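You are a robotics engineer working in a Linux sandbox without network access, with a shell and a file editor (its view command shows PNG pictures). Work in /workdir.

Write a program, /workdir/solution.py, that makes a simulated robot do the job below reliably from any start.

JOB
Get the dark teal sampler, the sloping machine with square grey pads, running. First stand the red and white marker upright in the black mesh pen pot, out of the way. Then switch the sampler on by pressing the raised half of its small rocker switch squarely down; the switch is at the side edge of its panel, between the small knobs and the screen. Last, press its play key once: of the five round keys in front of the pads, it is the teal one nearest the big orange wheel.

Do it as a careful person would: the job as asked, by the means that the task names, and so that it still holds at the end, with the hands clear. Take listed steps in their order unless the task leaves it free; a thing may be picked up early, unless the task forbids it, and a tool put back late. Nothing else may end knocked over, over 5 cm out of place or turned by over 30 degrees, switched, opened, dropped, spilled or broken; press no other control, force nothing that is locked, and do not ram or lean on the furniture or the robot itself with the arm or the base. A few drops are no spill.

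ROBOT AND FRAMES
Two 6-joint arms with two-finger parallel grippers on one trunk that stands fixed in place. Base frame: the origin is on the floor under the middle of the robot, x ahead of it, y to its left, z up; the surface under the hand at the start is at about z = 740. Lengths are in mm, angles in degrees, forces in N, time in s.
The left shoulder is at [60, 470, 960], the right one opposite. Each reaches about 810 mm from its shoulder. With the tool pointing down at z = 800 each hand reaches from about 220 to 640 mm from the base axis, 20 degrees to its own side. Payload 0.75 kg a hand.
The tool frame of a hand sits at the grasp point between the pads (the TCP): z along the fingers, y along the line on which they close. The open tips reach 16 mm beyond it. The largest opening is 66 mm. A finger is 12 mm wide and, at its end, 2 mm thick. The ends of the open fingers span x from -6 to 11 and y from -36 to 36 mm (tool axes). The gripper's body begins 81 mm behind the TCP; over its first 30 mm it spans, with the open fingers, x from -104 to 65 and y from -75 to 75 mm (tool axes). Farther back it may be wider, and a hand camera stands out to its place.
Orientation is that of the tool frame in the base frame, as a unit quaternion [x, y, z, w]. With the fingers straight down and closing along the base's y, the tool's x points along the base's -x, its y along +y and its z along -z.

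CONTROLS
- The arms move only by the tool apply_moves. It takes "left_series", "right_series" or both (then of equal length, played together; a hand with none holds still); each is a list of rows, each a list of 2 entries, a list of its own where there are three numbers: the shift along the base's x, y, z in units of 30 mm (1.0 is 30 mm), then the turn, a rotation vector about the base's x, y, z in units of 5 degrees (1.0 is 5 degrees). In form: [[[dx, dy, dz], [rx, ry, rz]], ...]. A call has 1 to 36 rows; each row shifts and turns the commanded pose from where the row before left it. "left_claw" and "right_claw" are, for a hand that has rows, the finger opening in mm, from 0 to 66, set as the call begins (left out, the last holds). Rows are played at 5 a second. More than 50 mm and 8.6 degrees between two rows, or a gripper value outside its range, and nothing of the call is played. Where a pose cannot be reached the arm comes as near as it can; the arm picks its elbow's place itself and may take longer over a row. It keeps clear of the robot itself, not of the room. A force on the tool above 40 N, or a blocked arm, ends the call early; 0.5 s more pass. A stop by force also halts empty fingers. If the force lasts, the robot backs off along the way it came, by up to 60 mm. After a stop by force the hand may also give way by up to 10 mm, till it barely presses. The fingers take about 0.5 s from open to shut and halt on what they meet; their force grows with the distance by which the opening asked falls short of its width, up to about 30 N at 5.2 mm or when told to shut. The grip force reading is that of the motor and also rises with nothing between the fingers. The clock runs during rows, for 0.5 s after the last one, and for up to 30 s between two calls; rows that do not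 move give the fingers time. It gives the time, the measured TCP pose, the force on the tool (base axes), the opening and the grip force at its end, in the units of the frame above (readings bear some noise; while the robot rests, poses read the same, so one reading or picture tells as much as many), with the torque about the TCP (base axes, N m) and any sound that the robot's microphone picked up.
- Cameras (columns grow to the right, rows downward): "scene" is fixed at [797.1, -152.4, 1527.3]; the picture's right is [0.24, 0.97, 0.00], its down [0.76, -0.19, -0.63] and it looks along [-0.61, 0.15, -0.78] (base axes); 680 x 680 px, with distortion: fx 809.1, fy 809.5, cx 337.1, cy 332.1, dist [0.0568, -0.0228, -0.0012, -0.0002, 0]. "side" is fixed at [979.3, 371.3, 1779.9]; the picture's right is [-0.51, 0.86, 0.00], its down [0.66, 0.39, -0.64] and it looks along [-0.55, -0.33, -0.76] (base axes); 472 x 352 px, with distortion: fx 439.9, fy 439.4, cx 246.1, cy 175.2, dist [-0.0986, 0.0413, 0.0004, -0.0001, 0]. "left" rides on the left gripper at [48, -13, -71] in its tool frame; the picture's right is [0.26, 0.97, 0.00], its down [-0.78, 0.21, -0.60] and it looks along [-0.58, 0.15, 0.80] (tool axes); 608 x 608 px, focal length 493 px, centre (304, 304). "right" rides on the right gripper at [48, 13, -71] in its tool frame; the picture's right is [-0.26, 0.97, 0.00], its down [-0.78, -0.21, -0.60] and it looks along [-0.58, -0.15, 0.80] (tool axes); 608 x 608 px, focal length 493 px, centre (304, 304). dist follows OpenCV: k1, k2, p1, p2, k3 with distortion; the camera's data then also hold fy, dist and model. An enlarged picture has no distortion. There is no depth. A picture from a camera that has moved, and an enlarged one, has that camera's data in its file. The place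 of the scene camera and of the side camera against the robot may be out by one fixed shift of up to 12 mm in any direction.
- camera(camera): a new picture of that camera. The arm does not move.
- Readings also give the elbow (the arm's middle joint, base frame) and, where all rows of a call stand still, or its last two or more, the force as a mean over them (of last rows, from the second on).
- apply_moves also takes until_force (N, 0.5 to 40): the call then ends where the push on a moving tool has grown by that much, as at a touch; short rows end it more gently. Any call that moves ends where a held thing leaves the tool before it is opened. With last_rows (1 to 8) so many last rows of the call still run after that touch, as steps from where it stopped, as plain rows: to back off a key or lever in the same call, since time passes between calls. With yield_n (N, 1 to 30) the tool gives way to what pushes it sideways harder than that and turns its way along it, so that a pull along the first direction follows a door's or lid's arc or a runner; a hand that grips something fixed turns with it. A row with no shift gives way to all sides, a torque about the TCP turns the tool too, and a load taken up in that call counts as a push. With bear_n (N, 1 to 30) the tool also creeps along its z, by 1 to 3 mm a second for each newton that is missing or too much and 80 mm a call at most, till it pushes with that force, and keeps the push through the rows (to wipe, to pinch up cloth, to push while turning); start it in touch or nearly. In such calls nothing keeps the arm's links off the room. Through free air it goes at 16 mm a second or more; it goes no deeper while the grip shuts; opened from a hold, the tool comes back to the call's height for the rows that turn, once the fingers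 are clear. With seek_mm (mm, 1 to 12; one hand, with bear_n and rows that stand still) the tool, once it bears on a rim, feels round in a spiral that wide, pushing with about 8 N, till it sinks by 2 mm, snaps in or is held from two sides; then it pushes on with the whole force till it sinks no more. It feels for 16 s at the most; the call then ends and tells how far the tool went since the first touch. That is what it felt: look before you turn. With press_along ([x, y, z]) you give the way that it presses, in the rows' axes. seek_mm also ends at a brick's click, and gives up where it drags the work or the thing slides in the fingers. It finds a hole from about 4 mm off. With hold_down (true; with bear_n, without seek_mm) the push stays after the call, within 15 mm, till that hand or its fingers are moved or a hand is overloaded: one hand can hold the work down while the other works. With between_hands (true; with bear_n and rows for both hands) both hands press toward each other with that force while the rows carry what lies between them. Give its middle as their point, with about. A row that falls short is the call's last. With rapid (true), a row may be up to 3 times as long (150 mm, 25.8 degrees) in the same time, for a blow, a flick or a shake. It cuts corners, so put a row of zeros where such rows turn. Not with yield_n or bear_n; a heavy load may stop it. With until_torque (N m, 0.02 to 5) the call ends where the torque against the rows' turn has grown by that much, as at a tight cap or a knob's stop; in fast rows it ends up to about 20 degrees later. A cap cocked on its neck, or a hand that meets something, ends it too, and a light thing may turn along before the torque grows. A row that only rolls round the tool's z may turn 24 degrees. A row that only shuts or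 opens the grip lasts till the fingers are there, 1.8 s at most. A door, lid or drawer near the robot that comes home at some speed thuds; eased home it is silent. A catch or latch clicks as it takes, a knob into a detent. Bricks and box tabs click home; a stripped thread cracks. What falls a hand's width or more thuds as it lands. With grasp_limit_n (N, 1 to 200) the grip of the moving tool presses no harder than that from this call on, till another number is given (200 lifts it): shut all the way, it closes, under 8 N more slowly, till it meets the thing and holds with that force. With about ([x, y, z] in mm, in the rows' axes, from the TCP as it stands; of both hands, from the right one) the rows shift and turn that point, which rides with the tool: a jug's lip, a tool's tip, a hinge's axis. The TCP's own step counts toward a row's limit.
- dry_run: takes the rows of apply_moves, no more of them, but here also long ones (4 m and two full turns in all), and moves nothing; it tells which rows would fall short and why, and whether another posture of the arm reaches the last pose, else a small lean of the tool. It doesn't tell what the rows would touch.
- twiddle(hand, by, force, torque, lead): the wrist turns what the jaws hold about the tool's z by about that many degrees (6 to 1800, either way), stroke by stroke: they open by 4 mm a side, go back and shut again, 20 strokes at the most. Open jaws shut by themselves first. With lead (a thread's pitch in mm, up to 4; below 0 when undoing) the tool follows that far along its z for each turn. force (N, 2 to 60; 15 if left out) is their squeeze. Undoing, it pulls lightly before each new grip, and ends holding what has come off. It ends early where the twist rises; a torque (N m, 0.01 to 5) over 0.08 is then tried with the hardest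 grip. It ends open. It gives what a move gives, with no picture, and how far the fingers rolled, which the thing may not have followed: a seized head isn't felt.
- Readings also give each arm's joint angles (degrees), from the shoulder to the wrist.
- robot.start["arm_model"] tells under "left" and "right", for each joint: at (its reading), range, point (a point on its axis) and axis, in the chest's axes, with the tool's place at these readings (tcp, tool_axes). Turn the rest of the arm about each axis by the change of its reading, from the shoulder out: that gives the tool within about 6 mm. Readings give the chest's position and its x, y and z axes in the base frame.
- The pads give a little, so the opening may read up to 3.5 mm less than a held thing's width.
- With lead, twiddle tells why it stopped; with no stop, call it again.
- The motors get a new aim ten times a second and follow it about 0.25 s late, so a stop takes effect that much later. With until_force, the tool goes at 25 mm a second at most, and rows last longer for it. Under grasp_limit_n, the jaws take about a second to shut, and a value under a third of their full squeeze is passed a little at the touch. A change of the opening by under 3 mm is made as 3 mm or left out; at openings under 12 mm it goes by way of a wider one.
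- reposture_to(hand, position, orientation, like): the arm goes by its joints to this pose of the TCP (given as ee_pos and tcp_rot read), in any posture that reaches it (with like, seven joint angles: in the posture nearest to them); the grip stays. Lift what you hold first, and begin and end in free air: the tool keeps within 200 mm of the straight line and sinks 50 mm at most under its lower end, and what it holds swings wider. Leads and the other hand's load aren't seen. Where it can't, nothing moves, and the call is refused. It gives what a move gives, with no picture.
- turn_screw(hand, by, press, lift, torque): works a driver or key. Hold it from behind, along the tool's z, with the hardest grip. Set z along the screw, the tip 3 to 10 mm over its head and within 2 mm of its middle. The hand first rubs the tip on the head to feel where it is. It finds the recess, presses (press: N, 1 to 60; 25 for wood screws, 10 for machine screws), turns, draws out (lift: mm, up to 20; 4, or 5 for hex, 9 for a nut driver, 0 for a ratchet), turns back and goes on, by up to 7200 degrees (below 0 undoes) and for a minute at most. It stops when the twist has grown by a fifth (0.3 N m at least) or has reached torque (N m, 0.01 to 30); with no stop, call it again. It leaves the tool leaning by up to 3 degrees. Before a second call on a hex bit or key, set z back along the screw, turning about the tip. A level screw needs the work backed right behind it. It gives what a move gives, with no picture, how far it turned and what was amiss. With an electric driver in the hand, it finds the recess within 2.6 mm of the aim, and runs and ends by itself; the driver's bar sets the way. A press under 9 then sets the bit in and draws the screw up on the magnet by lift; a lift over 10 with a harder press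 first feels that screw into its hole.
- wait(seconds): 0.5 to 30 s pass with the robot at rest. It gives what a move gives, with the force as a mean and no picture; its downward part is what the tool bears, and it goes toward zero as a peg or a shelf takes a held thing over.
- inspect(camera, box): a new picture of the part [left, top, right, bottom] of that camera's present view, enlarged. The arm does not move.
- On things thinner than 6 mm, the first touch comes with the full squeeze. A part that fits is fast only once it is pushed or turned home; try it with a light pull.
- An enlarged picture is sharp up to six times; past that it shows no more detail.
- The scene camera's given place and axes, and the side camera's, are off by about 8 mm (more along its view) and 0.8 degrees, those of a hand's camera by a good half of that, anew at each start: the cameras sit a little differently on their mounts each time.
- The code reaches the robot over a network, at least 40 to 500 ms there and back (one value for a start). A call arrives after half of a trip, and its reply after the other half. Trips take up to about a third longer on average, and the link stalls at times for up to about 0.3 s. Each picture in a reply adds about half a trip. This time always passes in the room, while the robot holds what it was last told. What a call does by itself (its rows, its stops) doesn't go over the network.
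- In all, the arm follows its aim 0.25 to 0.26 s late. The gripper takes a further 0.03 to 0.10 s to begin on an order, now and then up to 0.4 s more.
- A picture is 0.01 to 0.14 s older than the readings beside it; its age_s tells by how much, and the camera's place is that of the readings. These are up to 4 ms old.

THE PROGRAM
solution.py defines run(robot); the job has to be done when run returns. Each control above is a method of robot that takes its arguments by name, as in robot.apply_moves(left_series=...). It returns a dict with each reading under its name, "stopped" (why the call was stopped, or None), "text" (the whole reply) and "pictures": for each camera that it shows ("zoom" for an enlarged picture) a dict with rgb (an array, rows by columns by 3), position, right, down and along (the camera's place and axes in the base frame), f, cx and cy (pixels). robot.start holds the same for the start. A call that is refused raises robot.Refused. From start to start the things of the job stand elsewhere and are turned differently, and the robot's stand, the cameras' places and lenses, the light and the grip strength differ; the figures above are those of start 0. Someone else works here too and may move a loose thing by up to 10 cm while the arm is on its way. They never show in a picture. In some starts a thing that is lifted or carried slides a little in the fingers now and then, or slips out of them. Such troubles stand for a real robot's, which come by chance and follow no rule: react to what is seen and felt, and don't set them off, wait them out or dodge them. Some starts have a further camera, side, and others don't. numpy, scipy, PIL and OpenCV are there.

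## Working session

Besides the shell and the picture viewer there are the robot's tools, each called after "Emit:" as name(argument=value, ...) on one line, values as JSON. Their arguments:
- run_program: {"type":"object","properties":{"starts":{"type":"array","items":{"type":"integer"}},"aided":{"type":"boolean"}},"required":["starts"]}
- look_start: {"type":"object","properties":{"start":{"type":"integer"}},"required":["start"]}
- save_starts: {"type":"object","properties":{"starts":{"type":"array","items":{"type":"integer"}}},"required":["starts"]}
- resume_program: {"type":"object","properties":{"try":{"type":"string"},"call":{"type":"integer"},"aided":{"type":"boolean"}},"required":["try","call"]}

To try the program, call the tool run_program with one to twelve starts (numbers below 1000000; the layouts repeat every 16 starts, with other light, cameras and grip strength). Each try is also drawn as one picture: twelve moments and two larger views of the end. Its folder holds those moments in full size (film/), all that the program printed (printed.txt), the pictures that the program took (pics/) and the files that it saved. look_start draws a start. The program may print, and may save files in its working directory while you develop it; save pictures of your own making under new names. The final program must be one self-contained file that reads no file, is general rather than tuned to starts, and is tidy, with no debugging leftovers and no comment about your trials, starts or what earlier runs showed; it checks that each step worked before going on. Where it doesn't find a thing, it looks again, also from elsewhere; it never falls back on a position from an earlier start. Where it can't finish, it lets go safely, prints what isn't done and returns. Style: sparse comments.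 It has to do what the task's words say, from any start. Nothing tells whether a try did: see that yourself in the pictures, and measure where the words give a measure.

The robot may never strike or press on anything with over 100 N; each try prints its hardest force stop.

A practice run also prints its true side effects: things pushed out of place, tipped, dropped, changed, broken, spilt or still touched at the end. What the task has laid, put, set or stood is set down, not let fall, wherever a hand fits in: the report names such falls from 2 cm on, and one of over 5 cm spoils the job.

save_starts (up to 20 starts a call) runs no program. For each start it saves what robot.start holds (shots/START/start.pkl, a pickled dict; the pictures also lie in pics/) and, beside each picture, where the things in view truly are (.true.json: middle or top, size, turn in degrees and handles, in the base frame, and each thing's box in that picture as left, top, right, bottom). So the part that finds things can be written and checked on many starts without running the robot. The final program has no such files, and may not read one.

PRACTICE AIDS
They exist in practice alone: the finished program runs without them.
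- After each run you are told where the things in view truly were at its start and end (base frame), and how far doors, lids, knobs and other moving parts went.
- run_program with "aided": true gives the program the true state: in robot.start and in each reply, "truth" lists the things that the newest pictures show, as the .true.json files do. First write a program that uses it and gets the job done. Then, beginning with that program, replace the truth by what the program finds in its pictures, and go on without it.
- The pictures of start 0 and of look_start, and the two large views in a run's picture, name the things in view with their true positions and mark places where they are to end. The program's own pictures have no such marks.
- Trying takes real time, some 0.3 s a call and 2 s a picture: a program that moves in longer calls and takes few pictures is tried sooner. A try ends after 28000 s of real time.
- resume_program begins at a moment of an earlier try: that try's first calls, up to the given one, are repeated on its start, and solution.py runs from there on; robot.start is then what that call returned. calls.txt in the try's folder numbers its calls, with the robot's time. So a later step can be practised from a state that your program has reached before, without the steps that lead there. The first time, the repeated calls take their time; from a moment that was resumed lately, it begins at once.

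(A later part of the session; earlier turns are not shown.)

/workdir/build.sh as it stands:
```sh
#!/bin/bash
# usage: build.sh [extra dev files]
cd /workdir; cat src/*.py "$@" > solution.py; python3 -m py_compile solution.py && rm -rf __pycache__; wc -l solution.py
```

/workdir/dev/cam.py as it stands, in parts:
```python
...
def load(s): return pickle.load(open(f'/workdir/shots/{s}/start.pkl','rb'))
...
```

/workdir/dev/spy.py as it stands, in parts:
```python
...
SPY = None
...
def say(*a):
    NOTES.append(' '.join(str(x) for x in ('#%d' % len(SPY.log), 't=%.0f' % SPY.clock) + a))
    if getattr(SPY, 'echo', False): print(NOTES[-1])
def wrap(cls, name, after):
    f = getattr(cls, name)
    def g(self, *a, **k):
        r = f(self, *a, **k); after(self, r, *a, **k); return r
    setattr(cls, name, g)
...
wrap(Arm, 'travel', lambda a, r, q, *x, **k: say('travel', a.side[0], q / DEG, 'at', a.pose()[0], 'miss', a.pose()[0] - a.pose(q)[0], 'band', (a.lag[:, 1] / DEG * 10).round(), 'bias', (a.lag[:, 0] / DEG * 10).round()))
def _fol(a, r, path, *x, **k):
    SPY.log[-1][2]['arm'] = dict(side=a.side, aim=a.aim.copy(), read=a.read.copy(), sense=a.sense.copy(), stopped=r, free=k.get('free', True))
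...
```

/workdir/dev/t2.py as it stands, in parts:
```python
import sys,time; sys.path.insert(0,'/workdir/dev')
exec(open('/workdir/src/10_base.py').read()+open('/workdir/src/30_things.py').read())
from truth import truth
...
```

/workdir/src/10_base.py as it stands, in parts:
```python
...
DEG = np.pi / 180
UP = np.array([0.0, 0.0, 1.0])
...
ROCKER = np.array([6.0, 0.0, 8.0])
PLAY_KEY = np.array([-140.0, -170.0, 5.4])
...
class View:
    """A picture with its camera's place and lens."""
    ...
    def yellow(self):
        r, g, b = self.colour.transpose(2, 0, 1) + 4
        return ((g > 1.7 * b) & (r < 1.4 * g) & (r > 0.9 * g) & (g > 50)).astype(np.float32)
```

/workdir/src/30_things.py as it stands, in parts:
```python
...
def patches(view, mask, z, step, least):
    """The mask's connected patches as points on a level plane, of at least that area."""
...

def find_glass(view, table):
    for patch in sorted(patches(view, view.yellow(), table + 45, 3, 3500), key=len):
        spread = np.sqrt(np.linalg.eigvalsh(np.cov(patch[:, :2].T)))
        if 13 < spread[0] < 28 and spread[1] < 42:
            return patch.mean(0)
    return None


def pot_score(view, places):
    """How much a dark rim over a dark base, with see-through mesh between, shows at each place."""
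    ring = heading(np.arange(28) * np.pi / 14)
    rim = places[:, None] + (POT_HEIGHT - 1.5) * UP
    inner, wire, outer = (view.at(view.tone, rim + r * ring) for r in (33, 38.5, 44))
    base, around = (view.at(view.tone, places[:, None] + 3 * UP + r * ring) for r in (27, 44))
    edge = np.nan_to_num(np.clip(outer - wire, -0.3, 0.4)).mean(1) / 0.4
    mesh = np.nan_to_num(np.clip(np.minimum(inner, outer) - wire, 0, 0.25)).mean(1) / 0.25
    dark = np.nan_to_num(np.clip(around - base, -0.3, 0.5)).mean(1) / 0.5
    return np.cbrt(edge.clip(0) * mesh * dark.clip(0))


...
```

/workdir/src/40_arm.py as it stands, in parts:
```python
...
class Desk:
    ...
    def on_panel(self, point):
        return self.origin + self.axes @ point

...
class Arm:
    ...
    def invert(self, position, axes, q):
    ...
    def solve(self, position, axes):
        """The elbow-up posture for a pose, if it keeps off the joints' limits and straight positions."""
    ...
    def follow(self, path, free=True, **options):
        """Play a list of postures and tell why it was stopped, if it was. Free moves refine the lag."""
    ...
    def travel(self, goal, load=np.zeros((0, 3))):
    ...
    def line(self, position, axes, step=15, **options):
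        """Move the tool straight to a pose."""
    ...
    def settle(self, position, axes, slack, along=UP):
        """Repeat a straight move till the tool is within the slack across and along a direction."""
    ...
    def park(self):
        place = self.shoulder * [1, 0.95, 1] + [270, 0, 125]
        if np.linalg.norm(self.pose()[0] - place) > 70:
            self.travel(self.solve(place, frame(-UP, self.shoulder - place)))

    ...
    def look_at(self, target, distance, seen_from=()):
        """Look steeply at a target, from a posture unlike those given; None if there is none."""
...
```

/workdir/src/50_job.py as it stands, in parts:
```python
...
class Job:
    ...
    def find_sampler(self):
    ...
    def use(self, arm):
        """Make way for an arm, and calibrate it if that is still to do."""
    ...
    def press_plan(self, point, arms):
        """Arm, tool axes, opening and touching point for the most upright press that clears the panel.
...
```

View /workdir/start0/pics/000_scene.png

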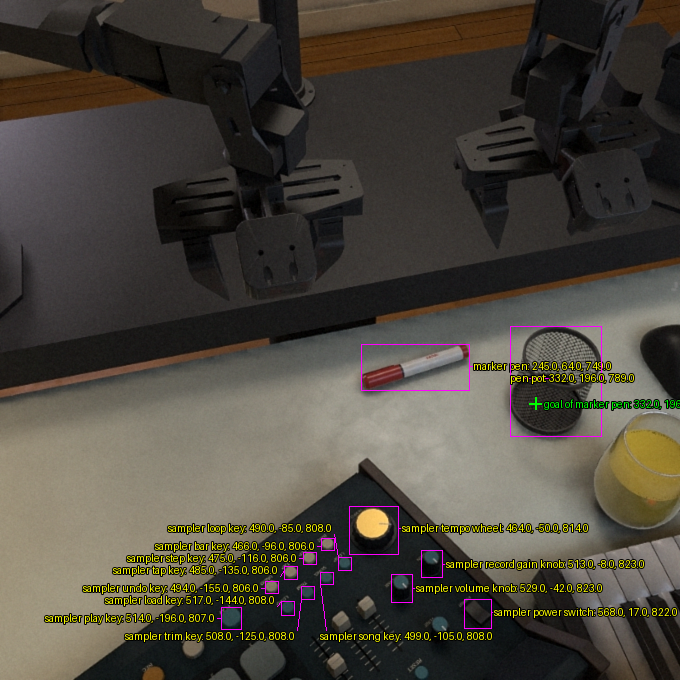

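```bash
cd /workdir && ls runs/009_start0 runs/009_start0/pics runs/009_start0/film; cat runs/009_start0/notes.txt | cut -c1-220; ls view; python3 -c "
import pickle
d=pickle.load(open('shots/0/start.pkl','rb'))
print(d.keys()); print(d['text'][:3000]); print(d['arm_model']['left'])"
```

```text
runs/009_start0:
calls.txt
film
film.png
log.pkl
notes.txt
pics
printed.txt
solution.py

runs/009_start0/film:
00_0s.png
01_10s.png
02_20s.png
03_39s.png
04_48s.png
05_65s.png
06_70s.png
07_84s.png
08_90s.png
09_102s.png
10_107s.png
11_118s.png

runs/009_start0/pics:
000_left.json
000_left.png
000_right.json
000_right.png
000_scene.json
000_scene.png
000_side.json
000_side.png
002_right.json
002_right.png
005_right.json
005_right.png
008_right.json
008_right.png
011_right.json
011_right.png
013_right.json
013_right.png
016_left.json
016_left.png
019_left.json
019_left.png
023_left.json
023_left.png
026_left.json
026_left.png
031_left.json
031_left.png
033_left.json
033_left.png
036_left.json
036_left.png
048_right.json
048_right.png
049_zoom.json
049_zoom.png
050_side.json
050_side.png
059_right.json
059_right.png
060_zoom.json
060_zoom.png
061_side.json
061_side.png
071_right.json
071_right.png
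072_zoom.json
072_zoom.png
073_side.json
073_side.png
075_right.json
075_right.png
#2 t=5 travel l [  5.  -16.5 102.7  -0.   93.9  -0. ] at [ 328.3  446.9 1090.2] miss [-1.7  0.3  5.3] band [ 1. 11.  5.  3.  3.  2.] bias [  7.   2.   7.   0. -10.   5.]
#3 t=5 fit right 1 dq [-0.   0.2 -0.1 -0.2 -0.6  0. ] mnt [-0. -0.  0.] [0.  0.  0.4] org [569.8  24.3 819.7] 26.2 res [0.] fing -1.00
#4 t=10 travel r [23.8 14.2 94.4 44.1 45.6 74.7] at [ 490.  -170.8  996. ] miss [-1.4  0.  -2.3] band [ 1. 12.  4.  3.  3.  2.] bias [ -5.   1.  -1.  20.   4. -25.]
#5 t=10 fit right 2 dq [ 0.  -0.1 -0.1 -0.2 -0.2  1.3] mnt [-0.1 -0.1  0.1] [ 1.8 -0.9  2. ] org [570.   16.  820.6] 24.7 res [0.1 0.1] fing -1.00
#6 t=15 travel r [ 26.2  38.3  45.8  25.4  81.  105.4] at [ 543.1 -138.9 1008.8] miss [-0.3 -1.2 -6.9] band [2. 9. 5. 6. 1. 4.] bias [ -4.  -3.  -2.  17.   1. -15.]
#7 t=15 fit right 3 dq [ 0.   0.1 -0.2 -0.2 -0.4  1.3] mnt [ 0.  -0.   0.1] [ 1.6 -1.1  2.2] org [570.8  16.4 819.7] 24.7 res [0.2 0.3 0.2] fing -1.00
#8 t=20 travel r [ 37.1  12.7  92.6  -1.1  34.7 161.6] at [ 492.8 -146.1 1002.9] miss [-0.9 -1.1 -4.4] band [ 2. 12.  9.  3. 11.  2.] bias [ -6.  -7.   5.  26. -11. -23.]
#9 t=20 fit right 4 dq [-0.  -0.1 -0.1 -0.2 -0.4  1.4] mnt [0.  0.  0.1] [ 1.3 -0.6  3.1] org [571.3  16.3 819.2] 24.7 res [0.2 0.3 0.2 0.2] fing -1.00
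#10 t=24 travel r [ 48.7   8.5 119.5  -0.4  31.9 161. ] at [ 327.2 -165.   880.7] miss [-2.5 -1.2  5.4] band [ 1.  9.  8.  3. 12.  5.] bias [ -7.   1.   2.  26. -13. -27.]
#11 t=24 fingers right 54
#11 t=24 fit right 4 dq [-0.  -0.1 -0.  -0.2 -0.5  1.6] mnt [ 0.1 -0.1 -0.2] [ 1.9 -0.7  4.1] org [571.2  17.1 819. ] 24.8 res [0.5 0.2 0.4 0.3] fing 0.16
#12 t=31 travel r [  5.  -16.5 102.7   0.   93.9  -0. ] at [ 330.  -439.5 1090.3] miss [-0.   6.9  5.4] band [0. 9. 4. 0. 9. 0.] bias [  1.   1.   8.   1. -19.  -3.]
#13 t=31 NO PANEL left
#14 t=39 travel l [42.7 36.2 64.  36.8 48.9 47.1] at [456.1 -27.5 959.2] miss [ -4.7  -5.4 -12.8] band [ 0.  9. 11.  3.  0.  0.] bias [ 2. -1. -1. -1.  2. -0.]
#15 t=39 fit left 1 dq [ 0.4  0.9 -0.  -1.9 -0.8 -1.7] mnt [ 0.  -0.1  0.1] [-0.2  0.4  0.6] org [563.5  24.9 819.1] 25.7 res [0.1] fing -1.00
#15 t=39 fit right 4 dq [ 0.9 -0.1 -0.  -0.2 -0.5  1.5] mnt [ 0.1 -0.1 -0.2] [ 1.9 -0.7  4.1] org [563.5  24.9 819.1] 25.7 res [0.5 0.2 0.3 0.3] fing 0.16
#17 t=52 travel l [ 58.3  36.5  61.8 -36.   50.5 -88.4] at [467.7 -20.5 985.5] miss [-0.6 -1.6  4.9] band [ 0. 13.  3. 11.  0.  0.] bias [  2.  -7.  24. -12. -14.  12.]
#18 t=52 fit left 2 dq [ 0.5  1.6 -1.4 -2.1 -0.1 -1.6] mnt [ 0.1 -0.   0.1] [-3.6 -0.7  1. ] org [567.8  20.6 819.1] 25.1 res [0.1 0.2] fing -1.00
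#18 t=52 fit right 4 dq [ 0.4 -0.1 -0.  -0.2 -0.5  1.6] mnt [ 0.1 -0.1 -0.2] [ 1.9 -0.7  4.1] org [567.8  20.6 819.1] 25.1 res [0.5 0.2 0.3 0.3] fing 0.16
#19 t=56 travel l [ 59.8  27.7  95.1 -87.1  29.9 -27.6] at [433.1  17.3 924.3] miss [ -8.5   4.2 -12.7] band [ 0. 12.  0. 22.  0. 23.] bias [  1.  -5.  17. -45.  -9.  38.]
#20 t=56 fit left 3 dq [ 0.4  1.8 -1.7 -1.9  0.1 -1.8] mnt [-0.  -0.   0.2] [-3.8 -0.4  1.6] org [568.7  19.9 818.9] 25.0 res [0.2 0.3 0.3] fing -1.00
#20 t=56 fit right 4 dq [ 0.3 -0.1 -0.  -0.2 -0.5  1.6] mnt [ 0.1 -0.1 -0.2] [ 1.9 -0.8  4. ] org [568.7  19.9 818.9] 25.0 res [0.5 0.2 0.4 0.3] fing 0.16
#22 t=70 travel l [ 56.3  45.6  41.   -4.7  53.6 127.3] at [450.1 -85.8 969.8] miss [  0.3   5.4 -21.8] band [ 3. 10. 10. 32.  1.  7.] bias [ -2.  -9.   7. -16.  -9. -15.]
#23 t=70 fit left 4 dq [ 0.4  0.4 -0.3 -2.   0.1 -1.8] mnt [-0.  -0.   0.1] [-7.1  0.7  8.2] org [568.5  20.2 818.8] 25.0 res [0.4 0.6 0.3 0.5] fing -1.00
#23 t=70 fit right 4 dq [ 0.3 -0.1 -0.  -0.2 -0.5  1.7] mnt [ 0.1 -0.1 -0.2] [ 1.9 -0.8  4. ] org [568.5  20.2 818.8] 25.0 res [0.5 0.2 0.4 0.3] fing 0.16
#24 t=74 travel l [ 67.6  42.9  70.2  -0.7  26.9 160.9] at [ 302.8 -125.6  854.4] miss [ -6.5   6.9 -14.2] band [ 2. 11.  8. 36.  3.  2.] bias [ -6. -11.  -1.  -3. -13. -32.]
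#25 t=74 fingers left None
#25 t=74 fit left 4 dq [ 0.4  0.4 -0.3 -2.   0.1 -1.8] mnt [-0.  -0.   0.1] [-7.1  0.7  8.2] org [568.5  20.2 818.8] 25.0 res [0.4 0.6 0.3 0.5] fing -1.00
#25 t=74 fit right 4 dq [ 0.3 -0.1 -0.  -0.2 -0.5  1.7] mnt [ 0.1 -0.1 -0.2] [ 1.9 -0.8  4. ] org [568.5  20.2 818.8] 25.0 res [0.5 0.2 0.4 0.3] fing 0.16
#26 t=76 travel l [ 60.7  30.7  83.8  -0.2  45.5 160.6] at [324.6  -7.5 877.9] miss [-3.3 -2.2  2.5] band [ 2. 11.  8. 34.  2.  0.] bias [ -6. -10.   1. -11. -16. -26.]
#27 t=76 fingers left 52
#27 t=76 fit left 4 dq [ 0.4 -0.1  0.2 -1.9  0.  -2.2] mnt [-0.   0.1 -0.2] [-8.2  1.  10. ] org [568.4  20.6 818.5] 25.0 res [0.4 0.5 0.3 0.4] fing 0.08
#27 t=76 fit right 4 dq [ 0.4 -0.  -0.1 -0.2 -0.5  1.8] mnt [ 0.  -0.1 -0.2] [ 1.9 -0.9  4. ] org [568.4  20.6 818.5] 25.0 res [0.5 0.3 0.4 0.3] fing 0.16
#27 t=76 plan left 29.763686482027122 [ 8.1 -0.  15.4]
#28 t=84 travel l [43.6 55.6 35.8 -7.5 59.7  3. ] at [581.8  32.7 905.1] miss [15.2 13.3  5.9] band [ 0. 15. 15. 22.  6.  0.] bias [ -0.  -4. -10.   8.  -1. -14.]
#29 t=88 travel r [ 32.6  -0.7 120.9  82.   31.8  -7.7] at [ 391.1 -144.1 1002. ] miss [ 4.4 -6.9 -9.4] band [ 0. 10.  0.  1.  0.  1.] bias [-0.  1.  1.  2.  1. -5.]
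#30 t=90 line l [569.8  20.9 864.3] miss [-6.9 -4.1 -8.9] [-1.7  2.1 -1.6] F [9.8, -8.0, 8.8] op 0.0 
#31 t=91 line l [569.8  20.9 864.3] miss [ 1.7 -0.4  1.4] [-0.1 -0.3  0.1] F [-24.7, 23.5, -1.1] op 0.0 
#32 t=92 line l [569.8  20.9 864.3] miss [-1.2  1.4 -4.8] [ 0.6  0.5 -0.3] F [27.4, -24.8, -2.1] op 0.0 
#33 t=93 line l [569.8  20.9 864.3] miss [-1.1  1.6 -4.3] [ 0.6  0.2 -0.3] F [17.6, -13.5, -4.4] op 0.0 
#34 t=94 line l [569.8  20.9 864.3] miss [ 1.3 -1.9  6.4] [-0.6 -0.3  0.2] F [-3.5, 5.3, -7.1] op 0.0 
#35 t=96 line l [569.8  20.9 864.3] miss [0.7 0.6 1.6] [ 0.6 -0.4 -0.5] F [20.7, -19.5, -1.3] op 0.0 
#36 t=96 obs [ 325.1 -170.5 1046.7] [ 471.   444.7  761.8  333.  -889.4  313.3  816.8  106.2 -567. ] [327.1 190.9]
#39 t=98 line l [570.9  21.4 852.3] miss [-1.  -3.4  2.9] [-0.8 -0.7 -0.3] F [13.1, -14.6, 9.7] op 0.0 
#40 t=99 line l [570.9  21.4 852.3] miss [-1.3 -3.3  2.6] [ 0.  -0.3 -0.9] F [-20.1, 17.4, 4.3] op 0.0 
#41 t=100 line l [570.9  21.4 852.3] miss [-1.1 -3.6  2.4] [-0.3 -0.3 -0.7] F [22.6, -25.7, 8.6] op 0.0 
#42 t=102 line l [570.9  21.4 852.3] miss [-1.1 -3.6  2.5] [-0.3 -0.3 -0.6] F [6.6, -9.8, 5.2] op 0.0 
#43 t=103 line l [570.9  21.4 852.3] miss [-0.9 -3.4  2.5] [-0.6 -0.5 -0. ] F [25.6, -28.0, 8.9] op 0.0 
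#44 t=104 line l [570.9  21.4 852.3] miss [-2.  -3.6  2.2] [ 0.5 -0.6 -2.4] F [-7.0, 0.5, 6.2] op 0.0 
#45 t=105 line l [570.9  21.4 852.3] miss [-1.4 -3.3  2.5] [-0.5 -0.1 -0. ] F [-17.1, 10.3, 4.1] op 0.0 
#46 t=105 obs [ 324.7 -170.4 1045.4] [ 472.9  445.   760.4  334.8 -889.1  312.1  815.   107.  -569.5] [330.3 191.3]
#49 t=108 line l [571.1  21.5 849.4] miss [-1.5 -3.6  5.3] [-0.3 -0.1 -0.2] F [7.1, -14.6, 14.1] op 0.0 
#49 t=108 tip in panel [ 3.7 -2.7 18.6] []
#50 t=109 line l [571.4  21.7 846.4] miss [-0.9 -4.8  7.1] [-0.9 -0.8 -0.5] F [15.9, -24.6, 16.9] op 0.0 
#50 t=109 tip in panel [ 4.  -4.3 17.3] []
#51 t=110 line l [571.7  21.8 843.4] miss [-1.3 -4.7 10.1] [-1.  -0.6 -0.4] F [-16.5, 7.3, 9.7] op 0.0 
#51 t=110 tip in panel [ 3.9 -4.1 17.4] []
#52 t=111 line l [572.   21.9 840.4] miss [-1.6 -4.9 13.1] [-1.  -0.6 -0.4] F [-4.7, -3.2, 13.5] op 0.0 
#52 t=111 tip in panel [ 3.9 -4.2 17.4] []
#53 t=112 line l [572.2  22.  837.4] miss [-0.7 -6.1 15.4] [-1.2 -0.8 -0.1] F [-11.6, 1.9, 15.4] op 0.0 
#53 t=112 tip in panel [ 4.4 -5.6 16.7] []
#54 t=114 line l [572.5  22.2 834.4] miss [-0.1 -7.1 17.6] [-1.3 -1.4 -0.8] F [0.6, -10.7, 19.1] op 0.0 
#54 t=114 tip in panel [ 4.9 -6.9 15.8] []
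#55 t=115 line l [572.8  22.3 831.4] miss [-0.3 -7.3 20.4] [-1.4 -1.5 -0.5] F [-16.8, 7.6, 14.3] op 0.0 
#55 t=115 tip in panel [ 5.  -7.1 15.6] []
#56 t=115 obs [ 325.  -170.  1044.8] [ 474.2  445.   759.7  335.5 -889.1  311.4  814.   107.2 -570.9] [331.6 191.5]
#59 t=118 line l [567.   19.6 894.1] miss [ 3.6 10.2 -5.2] [0.9 1.2 1.1] F [-3.9, 3.2, -7.3] op 0.0 
a.png
m_left_0.png
m_left_1.png
m_right_0.png
m_right_1.png
m_scene_0.png
m_scene_1.png
m_side_0.png
m_side_1.png
dict_keys(['stopped', 'text', 'clock', 'left_ee_pos', 'left_tcp_rot', 'left_force', 'left_moment', 'left_opening', 'left_grip_force', 'left_joint angles', 'left_elbow', 'right_ee_pos', 'right_tcp_rot', 'right_force', 'right_moment', 'right_opening', 'right_grip_force', 'right_joint angles', 'right_elbow', 'chest position', 'chest axes', 'pictures', 'arm_model'])
clock: 0.0
left_ee_pos: [330.5, 127.1, 1044.5]
left_tcp_rot: [0.001, 1.0, 0.006, -0.005]
left_force: [-1.5, -0.2, 0.4]
left_moment: [0.03, 0.05, 0.03]
left_opening: 66.0
left_grip_force: 0.1
left_joint angles: [51.7, 15.9, 0.0, 71.8, 0.0, 93.1, 51.6]
left_elbow: [146.0, 359.9, 1232.0]
right_ee_pos: [335.6, -112.2, 1044.7]
right_tcp_rot: [-0.001, 1.0, -0.006, -0.004]
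right_force: [-0.7, 0.3, 0.2]
right_moment: [0.03, 0.02, -0.02]
right_opening: 66.0
right_grip_force: 0.2
right_joint angles: [52.4, 19.3, 0.0, 66.7, 0.0, 94.8, 52.2]
right_elbow: [155.1, -346.9, 1224.1]
chest position: [0.0, 0.1, 959.9]
chest axes: [[1.0, 0.0, 0.0], [0.0, 1.0, 0.0], [0.0, 0.0, 1.0]]
{'at': [51.73, 15.94, 0.0, 71.75, -0.01, 93.13, 51.63], 'range': [[-175.0, 175.0], [-104.0, 70.0], [0.0, 0.0], [2.0, 178.0], [-175.0, 175.0], [-105.0, 126.0], [-175.0, 175.0]], 'point': [[60.0, 470.0, -48.1], [60.0, 470.0, 0.0], [60.0, 470.0, 0.0], [146.5, 360.4, 272.1], [270.3, 203.5, 280.2], [332.1, 125.0, 284.2], [331.2, 126.2, 179.5]], 'axis': [[0.0, 0.0, -1.0], [0.7851, 0.6193, 0.0], [0.0, 0.0, 0.0], [0.7851, 0.6193, 0.0], [-0.6188, 0.7845, -0.0402], [0.7851, 0.6193, 0.0001], [0.0088, -0.0114, 0.9999]], 'slides': [False, False, False, False, False, False, False], 'tcp': [330.5, 127.3, 84.5], 'tool_axes': [[-1.0, 0.001, 0.008], [0.0011, 0.9999, 0.0114], [-0.008, 0.0114, -0.9999]]}
```

```bash
cd /workdir && python3 - <<'E'
import re
p='src/30_things.py'; s=open(p).read()
a=s.index('def find_glass'); b=s.index('def pot_score')
s=s[:a]+'''def find_glasses(view, table):
    """Places of all yellow patches that could be a glass of juice."""
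    return [patch.mean(0) for patch in patches(view, view.yellow(), table + 45, 3, 2500) if len(patch) < 1600]


'''+s[b:]
open(p,'w').write(s)

p='src/50_job.py'; s=open(p).read()
s+='''
    def press(self, point, depth):
        """One brisk push along the panel's normal, to that depth under the point; tells the clicks heard."""
        arm = self.press_plan(point, self.arms)[0]
        self.use(arm)
        arm, axes, opening, tip = self.press_plan(point, [arm])
        normal = self.desk.axes[:, 2]

        def above(height):
            return self.desk.on_panel(point + height * UP) - axes @ tip

        arm.claw = opening
        arm.travel(arm.solve(above(50), axes))
        arm.clicks = 0
        if arm.settle(above(22), axes, (2.5, 5), normal) and arm.settle(above(7), axes, (1.6, 2.5), normal):
            down = [arm.invert(above(h), axes, arm.posture) for h in (0, -depth, -depth, -depth, 12, 30)]
            arm.follow(down, free=False)
        arm.line(above(50), axes)
        return arm
'''
open(p,'w').write(s)
E
cat > dev/e1.py <<'E'


def run(robot):
    job = Job(robot)
    job.find_sampler()
    for name in job.fixed:
        job.desk.glasses += find_glasses(View(robot.start['pictures'][name]), 740)
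    say('glasses', job.desk.glasses)
    for point, depth in ((ROCKER, 7), (PLAY_KEY, 7)):
        arm = job.press(point, depth)
        say('clicks', arm.clicks); print(arm.side, 'clicks', arm.clicks)
        for k in range(1 + 2 * (point is PLAY_KEY)):
            v = arm.look_at(job.desk.on_panel(np.array([-10., -150, 15])), 330)
    for a in job.arms: a.park()
E
python3 - <<'E'
p='/workdir/dev/spy.py'; s=open(p).read()
s=s.replace("def _fol(","""wrap(Arm, 'anchor', lambda a, r: say('anchor', a.side, a.anchored, 'aim-read', (a.aim - a.read) / DEG * 10))
def _pp(j, r, p, arms):
    a, R, op, tip = r; z = R[:, 2] @ j.desk.axes; SPY.tip = a, tip, j.desk
    say('press plan', a.side, 'tilt %.0f az %.0f' % (np.arccos(-z[2]) / DEG, np.arctan2(z[1], z[0]) / DEG), op, tip)
wrap(Job, 'press_plan', _pp)
def _fol(""")
open(p,'w').write(s)
E
./build.sh dev/e1.py dev/spy.py
```

```text
880 solution.py
```

Emit:
run_program(starts=[0,9], aided=true)

```text
start 0: the program ran to its end; ended at 126 s after 50 calls; force stops 1, the hardest at 40 N; side effects: none; picture: runs/010_start0/film.png
truly, at the start (base frame, mm): marker pen middle [245.0, 64.0, 749.0], turned -83.0 degrees; pen pot top [332.0, 196.0, 744.0], turned 130.0 degrees; sampler power switch middle [568.0, 17.0, 822.0], turned to -12.0 degrees (shut -12.0, open 12.0); sampler play key middle [514.0, -196.0, 807.0], slid to -0.0 (shut 0.0, open 2.0); sampler tempo wheel middle [464.0, -50.0, 814.0], turned to 90.0 degrees (shut 0.0, open 270.0); pen pot middle [332.0, 196.0, 789.0], turned 130.0 degrees; sampler bar key middle [466.0, -96.0, 806.0], slid to -0.0 (shut 0.0, open 2.0); sampler step key middle [475.0, -116.0, 806.0], slid to -0.0 (shut 0.0, open 2.0); sampler tap key middle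 [485.0, -135.0, 806.0], slid to -0.0 (shut 0.0, open 2.0); sampler loop key middle [490.0, -85.0, 808.0], slid to -0.0 (shut 0.0, open 2.0); sampler song key middle [499.0, -105.0, 808.0], slid to -0.0 (shut 0.0, open 2.0); sampler undo key middle [494.0, -155.0, 806.0], slid to -0.0 (shut 0.0, open 2.0); sampler trim key middle [508.0, -125.0, 808.0], slid to -0.0 (shut 0.0, open 2.0); sampler load key middle [517.0, -144.0, 808.0], slid to -0.0 (shut 0.0, open 2.0); sampler record gain knob middle [513.0, -8.0, 823.0], turned to 135.0 degrees (shut 0.0, open 270.0); sampler volume knob middle [529.0, -42.0, 823.0], turned to 135.0 degrees (shut 0.0, open 270.0)
truly, at the end (base frame, mm): marker pen middle [245.0, 64.0, 749.0], turned -83.0 degrees; pen pot top [332.0, 196.0, 744.0], turned 130.0 degrees; sampler power switch middle [568.0, 17.0, 823.0], turned to 12.0 degrees (shut -12.0, open 12.0); sampler play key middle [514.0, -196.0, 807.0], slid to -0.0 (shut 0.0, open 2.0); computer mouse middle [315.0, 369.0, 761.0], turned -92.0 degrees; charging pad middle [412.0, 450.0, 745.0], turned -90.0 degrees; computer keyboard close bracket key middle [328.0, 597.0, 751.0], slid to -0.0 (shut 0.0, open 2.0); computer keyboard delete key middle [349.0, 601.0, 753.0], slid to -0.0 (shut 0.0, open 2.0); computer keyboard up key middle [287.0, 589.0, 748.0], slid to -0.0 (shut 0.0, open 2.0); computer keyboard right key middle [266.0, 585.0, 747.0], slid to -0.0 (shut 0.0, open 2.0); computer keyboard enter key middle [306.0, 604.0, 750.0], slid to -0.0 (shut 0.0, open 2.0); computer keyboard open bracket key middle [324.0, 618.0, 751.0], slid to -0.0 (shut 0.0, open 2.0); computer keyboard minus key middle [345.0, 622.0, 753.0], slid to -0.0 (shut 0.0, open 2.0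); computer keyboard slash key middle [283.0, 610.0, 748.0], slid to -0.0 (shut 0.0, open 2.0); computer keyboard down key middle [262.0, 606.0, 747.0], slid to -0.0 (shut 0.0, open 2.0); midi keyboard middle d key middle [576.0, 428.0, 794.0], turned to -0.0 degrees (shut 0.0, open 3.0)
truly, parts that move: sampler power switch turns from -12 (shut) to 12 (open) degrees: -12 at the start, -12 to 12 on the way, 12 at the end; sampler play key slides from 0 (shut) to 2 (open) mm: -0 at the start, -0 to 1.5 on the way, -0 at the end; sampler tempo wheel turns from 0 (shut) to 270 (open) degrees: 90 at the start, 90 to 90 on the way, 90 at the end; sampler bar key slides from 0 (shut) to 2 (open) mm: -0 at the start, -0 to -0 on the way, -0 at the end; sampler step key slides from 0 (shut) to 2 (open) mm: -0 at the start, -0 to -0 on the way, -0 at the end; sampler tap key slides from 0 (shut) to 2 (open) mm: -0 at the start, -0 to -0 on the way, -0 at the end; sampler loop key slides from 0 (shut) to 2 (open) mm: -0 at the start, -0 to -0 on the way, -0 at the end; sampler song key slides from 0 (shut) to 2 (open) mm: -0 at the start, -0 to -0 on the way, -0 at the end
left clicks 1
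right clicks 7
calls 51 pics 16 cpu 6

start 9: the program ran to its end; ended at 140 s after 49 calls; force stops 1, the hardest at 40 N; side effects: none; picture: runs/010_start9/film.png
truly, at the start (base frame, mm): marker pen middle [253.0, 185.0, 749.0], turned -110.0 degrees; pen pot top [368.0, 230.0, 744.0], turned -116.0 degrees; sampler power switch middle [618.0, 67.0, 822.0], turned to -12.0 degrees (shut -12.0, open 12.0); sampler play key middle [564.0, -146.0, 807.0], slid to -0.0 (shut 0.0, open 2.0); pen pot middle [368.0, 230.0, 789.0], turned -116.0 degrees; sampler bar key middle [516.0, -46.0, 806.0], slid to -0.0 (shut 0.0, open 2.0); sampler step key middle [525.0, -66.0, 806.0], slid to -0.0 (shut 0.0, open 2.0); sampler tap key middle [535.0, -85.0, 806.0], slid to -0.0 (shut 0.0, open 2.0); drinking glass middle [516.0, 286.0, 799.0], turned -90.0 degrees; sampler tempo wheel middle [514.0, 0.0, 814.0], turned to 90.0 degrees (shut 0.0, open 270.0); sampler undo key middle [544.0, -105.0, 806.0], slid to -0.0 (shut 0.0, open 2.0); sampler loop key middle [540.0, -35.0, 808.0], slid to -0.0 (shut 0.0, open 2.0); sampler song key middle [549.0, -55.0, 808.0], slid to -0.0 (shut 0.0, open 2.0); sampler trim key middle [558.0, -75.0, 808.0], slid to -0.0 (shut 0.0, open 2.0); sampler load key middle [567.0, -94.0, 808.0], slid to -0.0 (shut 0.0, open 2.0); computer mouse scroll wheel middle [392.0, 421.0, 767.0], turned to -0.0 degrees (shut 0.0, open 360.0)
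truly, at the end (base frame, mm): marker pen middle [253.0, 185.0, 749.0], turned -110.0 degrees; pen pot top [368.0, 230.0, 744.0], turned -116.0 degrees; sampler power switch middle [618.0, 67.0, 823.0], turned to 11.8 degrees (shut -12.0, open 12.0); sampler play key middle [564.0, -146.0, 807.0], slid to -0.0 (shut 0.0, open 2.0); computer mouse scroll wheel middle [392.0, 421.0, 767.0], turned to -0.0 degrees (shut 0.0, open 360.0); computer mouse middle [365.0, 419.0, 761.0], turned -92.0 degrees; charging pad middle [462.0, 500.0, 745.0], turned -90.0 degrees; pen pot middle [368.0, 230.0, 789.0], turned -116.0 degrees; drinking glass middle [516.0, 286.0, 799.0], turned -90.0 degrees; computer keyboard right key middle [316.0, 635.0, 747.0], slid to -0.0 (shut 0.0, open 2.0); computer keyboard up key middle [337.0, 639.0, 748.0], slid to -0.0 (shut 0.0, open 2.0); computer keyboard close bracket key middle [378.0, 647.0, 751.0], slid to -0.0 (shut 0.0, open 2.0); pad controller pad eleven middle [518.0, -554.0, 762.0], slid to -0.0 (shut 0.0, open 2.0); computer keyboard enter key middle [356.0, 654.0, 750.0], slid to -0.0 (shut 0.0, open 2.0); computer keyboard delete key middle [399.0, 651.0, 753.0], slid to -0.0 (shut 0.0, open 2.0); computer keyboard down key middle [312.0, 656.0, 747.0], slid to -0.0 (shut 0.0, open 2.0)
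truly, parts that move: sampler power switch turns from -12 (shut) to 12 (open) degrees: -12 at the start, -12 to 11.8 on the way, 11.8 at the end; sampler play key slides from 0 (shut) to 2 (open) mm: -0 at the start, -0 to 1.7 on the way, -0 at the end; sampler bar key slides from 0 (shut) to 2 (open) mm: -0 at the start, -0 to -0 on the way, -0 at the end; sampler step key slides from 0 (shut) to 2 (open) mm: -0 at the start, -0 to -0 on the way, -0 at the end; sampler tap key slides from 0 (shut) to 2 (open) mm: -0 at the start, -0 to -0 on the way, -0 at the end; sampler tempo wheel turns from 0 (shut) to 270 (open) degrees: 90 at the start, 90 to 90 on the way, 90 at the end; sampler undo key slides from 0 (shut) to 2 (open) mm: -0 at the start, -0 to -0 on the way, -0 at the end; sampler loop key slides from 0 (shut) to 2 (open) mm: -0 at the start, -0 to -0 on the way, -0 at the end
left clicks 1
right clicks 8
calls 50 pics 16 cpu 6
```

```bash
cd /workdir && for r in 010_start0 010_start9; do grep -v ' fit ' runs/$r/notes.txt | cut -c1-200; echo; done
```

```text
#1 t=0 glasses [array([465.3, 253. , 785. ]), array([447. , 222.9, 785. ])]
#1 t=0 press plan left tilt 24 az -24 66.0 [  7.7 -33.6  15.4]
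#2 t=2 anchor right True aim-read [ -0.4 -12.5  -2.8   0.8  -1.6  -0.7]
#3 t=7 travel r [  5.  -16.5 102.7   0.   93.9  -0. ] at [ 330.3 -446.2 1085.2] miss [0.3 0.2 0.3] band [ 2. 13.  4.  2.  2.  2.] bias [  0. -17.  -3.   0.   0.  -0.]
#4 t=7 NO PANEL left
#5 t=8 anchor left True aim-read [  0.  -12.7  -2.4  -0.6  -0.6  -0.4]
#6 t=12 travel l [ 55.4  45.7  41.   -4.7  53.5 127.3] at [457.4 -84.2 988.9] miss [-1.5  1.  -1.8] band [ 2. 13.  5.  1.  2.  2.] bias [ -0. -15.  -6.   0.  -0.  -1.]
#8 t=17 travel l [39.2 29.9 85.2 74.2 32.8 41.6] at [470.1   3.  961.4] miss [ 1.2  0.3 -3.3] band [ 2. 15.  5.  2.  2.  1.] bias [  0. -19.  -5.   1.  -1.   1.]
#11 t=29 travel l [ 57.9  37.6  59.4 -35.4  51.5 -89.5] at [474.8 -20.3 982.1] miss [ 0.1 -0.  -0.4] band [ 2. 15.  5.  2.  2.  1.] bias [  0. -20.  -4.  -0.  -2.   0.]
#13 t=33 travel l [ 59.3  27.7  95.1 -87.1  29.9 -27.7] at [444.1  14.5 936. ] miss [-1.2 -1.4 -1. ] band [ 1. 15.  5.  2.  2.  1.] bias [ -0. -21.  -3.  -0.  -2.   0.]
#15 t=37 travel l [ 75.2  53.8  47.1 -27.3  65.1 -59.5] at [ 299.8 -112.5  860. ] miss [-0.2 -0.5  1.7] band [ 1. 16.  6.  2.  2.  1.] bias [ -0. -18.  -7.  -0.   1.   0.]
#16 t=37 fingers left 52
#16 t=37 press plan left tilt 24 az -25 66.0 [  7.8 -33.6  15.4]
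#17 t=44 travel l [ 46.3  56.   37.2 -23.9  69.1  75. ] at [559.5  56.2 886.9] miss [ 0.5 -1.2 -0.6] band [ 1. 16.  5.  2.  2.  1.] bias [  0. -22.  -0.  -2.  -1.   0.]
#18 t=46 line l [561.5  58.6 859.6] miss [-0.6  1.3 -2.3] [0.  0.4 0. ] F [0.8, -2.6, 4.2] op 66.0 
#19 t=47 line l [562.9  59.2 844.7] miss [-0.3  1.1 -1.2] [ 0.3  0.5 -0.2] F [-9.1, 8.9, 3.6] op 66.0 
#20 t=50 reply ['heard: click']
#21 t=51 line l [559.   57.4 887.5] miss [-0.5  0.7  6.1] [-0.3 -0.2  0.2] F [-0.6, 3.0, -8.4] op 66.0 
#21 t=51 clicks 1
#22 t=55 travel l [ 47.   32.6  65.2  -2.   24.2 162.3] at [ 525.2  -23.6 1029.8] miss [ 0.4  0.6 -4.1] band [ 1. 13.  5.  3.  2.  2.] bias [  1. -20.  -5.  -1.  -2.   0.]
#23 t=55 press plan right tilt 0 az 10 0.0 [ 3.3 -0.  15.4]
#25 t=65 travel l [  5.  -16.5 102.7  -0.   93.9  -0. ] at [ 328.5  446.2 1087.1] miss [-1.5 -0.4  2.2] band [ 1. 15.  5.  3.  2.  2.] bias [  1. -13.  -6.  -2.  -2.   0.]
#26 t=65 NO PANEL right
#27 t=71 travel r [ 26.7  40.7  42.   25.3  82.1 106.1] at [ 546.2 -130.5 1011.5] miss [-1.1 -0.5 -1.1] band [ 2. 14.  6.  2.  1.  2.] bias [ -0. -14.  -7.   1.   1.   1.]
#29 t=76 travel r [ 37.4  13.1  92.5  -1.1  34.4 161.6] at [ 492.  -141.3 1003.3] miss [-0.7  0.3 -1.7] band [ 1. 15.  6.  1.  2.  1.] bias [ -1. -16.  -7.   3.   1.  -3.]
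#31 t=82 travel r [23.6 13.4 96.1 44.7 45.1 73.7] at [ 487.  -175.1  999.1] miss [-0.1 -0.2  2.9] band [ 1. 15.  6.  1.  2.  1.] bias [ -1. -16.  -8.   3.   1.  -2.]
#34 t=93 travel r [  44.8   27.8   65.3  -26.    72.2 -102.9] at [ 504.4 -144.5 1007.6] miss [-0.3  1.4 -0.1] band [ 1. 14.  5.  1.  2.  1.] bias [ -1. -17.  -5.   2.   0.  -2.]
#36 t=97 travel r [ 58.4  22.   99.5 -24.1  64.8 -98.1] at [ 336.8 -158.5  874.9] miss [-0.7  0.7  0.9] band [ 1. 14.  5.  1.  2.  1.] bias [ -1. -16.  -4.   1.   0.  -1.]
#37 t=97 fingers right 53
#37 t=97 press plan right tilt 0 az -16 0.0 [ 3.3 -0.  15.4]
#39 t=106 travel r [31.7 35.8 72.6 -0.7 65.9  0.5] at [ 510.6 -194.5  874.3] miss [-0.  -0.4 -0.6] band [ 1. 14.  5.  1.  2.  1.] bias [ -1. -17.  -4.   1.  -0.  -1.]
#40 t=108 line r [ 513.1 -193.   847.1] miss [-0.8 -0.6 -0.4] [ 0.2  0.  -0.2] F [3.5, 2.6, 6.3] op 0.0 
#41 t=109 line r [ 514.5 -192.3  832.1] miss [ 0.1 -0.7  0.5] [-0.  -0.  -0.1] F [-5.7, -4.3, 3.3] op 0.0 
#42 t=110 reply ['heard: click, click, click, click', 'stops so far: 1, the hardest at 40 N', 'stopped in row 4 (right hand): the force on the tool passed its limit at 40 N (the readings are from afte
#43 t=112 reply ['heard: click, click, click', 'stops so far: 1, the hardest at 40 N']
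#43 t=112 line r [ 510.6 -194.1  874.9] miss [0.9 0.8 6.9] [ 0.5 -0.5 -0. ] F [-0.9, -0.8, -8.0] op 0.0 
#43 t=112 clicks 7
#44 t=113 anchor right True aim-read [ -0.8 -12.9  -4.2   1.    0.1  -1.5]
#45 t=118 reply ['stops so far: 1, the hardest at 40 N']
#45 t=118 travel r [20.2 19.7 75.  36.3 55.7 87.2] at [ 550.7 -186.7 1054.2] miss [ 0.9 -0.5 -1.7] band [ 1. 15.  4.  1.  1.  1.] bias [ -0. -17.  -5.   1.   0.  -1.]
#47 t=119 reply ['stops so far: 1, the hardest at 40 N']
#47 t=119 travel r [20.2 19.7 75.  36.3 55.7 87.2] at [ 550.1 -187.3 1055.8] miss [ 0.3 -1.  -0.1] band [ 1. 15.  4.  1.  1.  2.] bias [ -0. -17.  -5.   2.   0.  -0.]
#49 t=121 reply ['stops so far: 1, the hardest at 40 N']
#49 t=121 travel r [20.2 19.7 75.  36.3 55.7 87.2] at [ 549.9 -187.4 1055.9] miss [ 0.1 -1.1  0. ] band [ 1. 15.  4.  1.  1.  2.] bias [ -0. -17.  -5.   2.   0.  -0.]
#51 t=126 reply ['stops so far: 1, the hardest at 40 N']
#51 t=126 travel r [  5.  -16.5 102.7   0.   93.9  -0. ] at [ 330.5 -446.2 1085.8] miss [0.5 0.2 0.9] band [ 1. 15.  4.  2.  1.  1.] bias [  0. -16.  -4.   1.   0.   0.]

#1 t=0 glasses [array([518.3, 284.5, 785. ])]
#1 t=0 press plan left tilt 27 az -29 66.0 [  8.1 -33.6  15.4]
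#2 t=2 anchor right True aim-read [ -0.1 -13.1  -2.8   0.2   0.5  -0.1]
#3 t=7 travel r [  5.  -16.5 102.7  -0.   93.9  -0. ] at [ 330.5 -446.2 1084.2] miss [ 0.7  0.5 -0.9] band [ 2. 14.  4.  2.  2.  2.] bias [ -0. -20.  -3.   0.   0.  -0.]
#4 t=7 NO PANEL left
#5 t=9 anchor left True aim-read [  0.2 -10.7  -2.8   0.6  -1.1   0. ]
#6 t=15 travel l [29.2 38.7 67.9 63.7 39.5 92.7] at [573.5  53.  970.9] miss [-1.   1.  -2.1] band [ 2. 13.  4.  1.  2.  2.] bias [  0. -17.  -5.  -1.  -1.   3.]
#8 t=20 travel l [54.3 36.7 63.5 -8.8 40.5 93.6] at [454.5 -46.3 956.1] miss [-0.3 -0.6 -2.7] band [ 2. 14.  4.  1.  2.  2.] bias [  0. -20.  -3.  -1.  -2.   0.]
#10 t=29 travel l [ 54.3  36.9  61.6 -36.1  50.3 -88.4] at [502.    8.5 981.9] miss [-0.2 -0.9  3.8] band [ 2. 14.  4.  2.  2.  2.] bias [  0. -17.  -2.  -2.  -2.   2.]
#12 t=34 travel l [ 55.8  27.2  96.5 -88.6  29.9 -25.9] at [469.2  44.5 930. ] miss [-0.1  0.8 -5.1] band [ 2. 15.  3.  1.  2.  1.] bias [  0. -22.  -3.   1.  -2.  -2.]
#14 t=39 travel l [ 75.1  53.6  47.7 -27.4  64.7 -59.3] at [ 299.3 -112.1  860.1] miss [-0.6 -0.7  3.1] band [ 2. 16.  4.  1.  2.  1.] bias [  0. -18.  -6.  -1.  -1.  -1.]
#15 t=39 fingers left 54
#15 t=39 press plan left tilt 18 az -45 66.0 [  5.7 -33.5  15.4]
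#16 t=46 travel l [ 38.6  57.2  33.6 -10.9  69.6  68.1] at [592.1  91.7 880.4] miss [ 1.3  1.  -3. ] band [ 1. 15.  3.  1.  2.  1.] bias [  1. -25.   1.  -1.  -3.  -0.]
#17 t=48 line l [593.3  91.9 855.6] miss [-0.7  1.1 -1.5] [ 0.1 -0.   0.2] F [5.6, -5.3, 4.3] op 66.0 
#18 t=49 line l [594.7  92.5 840.7] miss [0.9 0.3 4.5] [-0.1 -0.5  0.2] F [4.6, -5.1, 6.8] op 66.0 
#19 t=50 line l [594.7  92.5 840.7] miss [0.1 0.8 0.3] [ 0.  -0.1  0.2] F [-11.4, 7.9, 2.2] op 66.0 
#20 t=53 reply ['heard: click']
#21 t=55 line l [590.8  90.7 883.4] miss [-0.9  0.2  1.3] [-0.2  0.1 -0.2] F [-0.9, 0.4, -7.4] op 66.0 
#21 t=55 clicks 1
#22 t=60 travel l [ 43.8  32.5  65.4  -2.   24.1 162.3] at [ 550.6    3.2 1030.2] miss [-0.7  0.5 -3.8] band [ 2. 14.  2.  1.  1.  2.] bias [  1. -16.  -7.  -2.  -0.   1.]
#23 t=60 press plan right tilt 0 az -172 0.0 [ 3.3 -0.  15.4]
#24 t=68 travel l [  5.  -16.5 102.7  -0.   93.9  -0. ] at [ 333.1  446.5 1086.5] miss [3.3 0.2 1.4] band [ 2. 14.  2.  1.  2.  2.] bias [  1. -19.  -6.  -2.   1.   1.]
#25 t=68 NO PANEL right
#26 t=74 travel r [29.8 37.6 49.5 25.1 77.3 66.4] at [ 524.4 -110.1 1003.6] miss [-0.3 -0.8  0.3] band [ 2. 14.  4.  2.  2.  2.] bias [ -0. -19.  -4.   1.   0.  -0.]
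#28 t=81 travel r [ 38.3  25.9  72.8  -0.8  41.2 161.3] at [ 539.2  -93.9 1002.5] miss [-0.2  0.  -2.8] band [ 2. 15.  5.  1.  2.  1.] bias [ -1. -21.  -4.   2.  -1.  -1.]
#30 t=87 travel r [18.7 21.8 97.2 78.3 38.4 72.4] at [ 545.6 -178.   972.6] miss [ 0.4 -0.4 -0.3] band [ 2. 15.  5.  1.  2.  1.] bias [ -1. -20.  -4.   2.   1.  -0.]
#34 t=106 travel r [  49.5   27.4   73.4  -39.2   51.  -122.3] at [ 514.3  -87.6 1002.6] miss [-0.7 -0.1  1.7] band [ 2. 15.  4.  2.  1.  1.] bias [ -1. -19.  -3.   1.  -0.   0.]
#36 t=110 travel r [ 58.4  22.   99.3 -24.1  64.9 -98.2] at [ 336.7 -158.6  875.5] miss [-1.1  0.6  0.4] band [ 2. 15.  4.  2.  1.  1.] bias [ -1. -17.  -4.  -0.   0.   1.]
#37 t=110 fingers right 52
#37 t=110 press plan right tilt 0 az 11 0.0 [ 3.3 -0.  15.4]
#38 t=116 travel r [33.4 52.2 42.1 -0.8 80.1  0.4] at [ 555.1 -148.1  874. ] miss [-0.7 -2.3 -1.7] band [ 1. 16.  6.  1.  2.  1.] bias [ -0. -13. -11.  -1.   2.   1.]
#39 t=118 line r [ 558.3 -144.7  847.8] miss [ 0.9 -0.8 -3.2] [ 0.   0.1 -0.2] F [-12.2, -8.8, 4.5] op 0.0 
#40 t=119 line r [ 559.6 -144.   832.8] miss [-0.2 -0.5 -1.3] [-0.1 -0.  -0.1] F [1.9, 0.9, 5.2] op 0.0 
#41 t=121 reply ['heard: click, click, click, click', 'stops so far: 1, the hardest at 40 N', 'stopped in row 4 (right hand): the force on the tool passed its limit at 40 N (the readings are from afte
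#42 t=124 reply ['heard: click, click, click, click', 'stops so far: 1, the hardest at 40 N']
#42 t=124 line r [ 555.7 -145.9  875.6] miss [ 3.   0.7 17. ] [ 0.9 -0.1 -0.3] F [0.2, -0.8, -8.6] op 0.0 
#42 t=124 clicks 8
#43 t=125 anchor right True aim-read [  0.1 -14.8  -5.3  -1.4  -1.7   0.3]
#44 t=130 reply ['stops so far: 1, the hardest at 40 N']
#44 t=130 travel r [23.1 34.9 50.  32.2 62.9 95.1] at [ 596.9 -139.7 1057.9] miss [ 1.1 -0.9  0.9] band [ 1. 17.  7.  2.  2.  1.] bias [ -0. -18.  -7.   0.   2.   1.]
#46 t=132 reply ['stops so far: 1, the hardest at 40 N']
#46 t=132 travel r [23.1 34.9 50.  32.2 62.9 95.1] at [ 595.8 -140.5 1057.3] miss [-0.1 -1.7  0.3] band [ 1. 16.  6.  2.  2.  1.] bias [ -0. -16.  -9.   1.   2.   1.]
#48 t=134 reply ['stops so far: 1, the hardest at 40 N']
#48 t=134 travel r [23.1 34.9 50.  32.2 62.9 95.1] at [ 595.  -140.3 1057.7] miss [-0.9 -1.5  0.7] band [ 1. 16.  6.  2.  2.  1.] bias [ -0. -16.  -9.   1.   2.   1.]
#50 t=140 reply ['stops so far: 1, the hardest at 40 N']
#50 t=140 travel r [  5.  -16.5 102.7  -0.   93.9  -0. ] at [ 328.9 -446.3 1087.4] miss [-0.9  0.4  2.3] band [ 1. 16.  7.  2.  1.  2.] bias [ -1. -13.  -7.   1.   1.  -0.]
```

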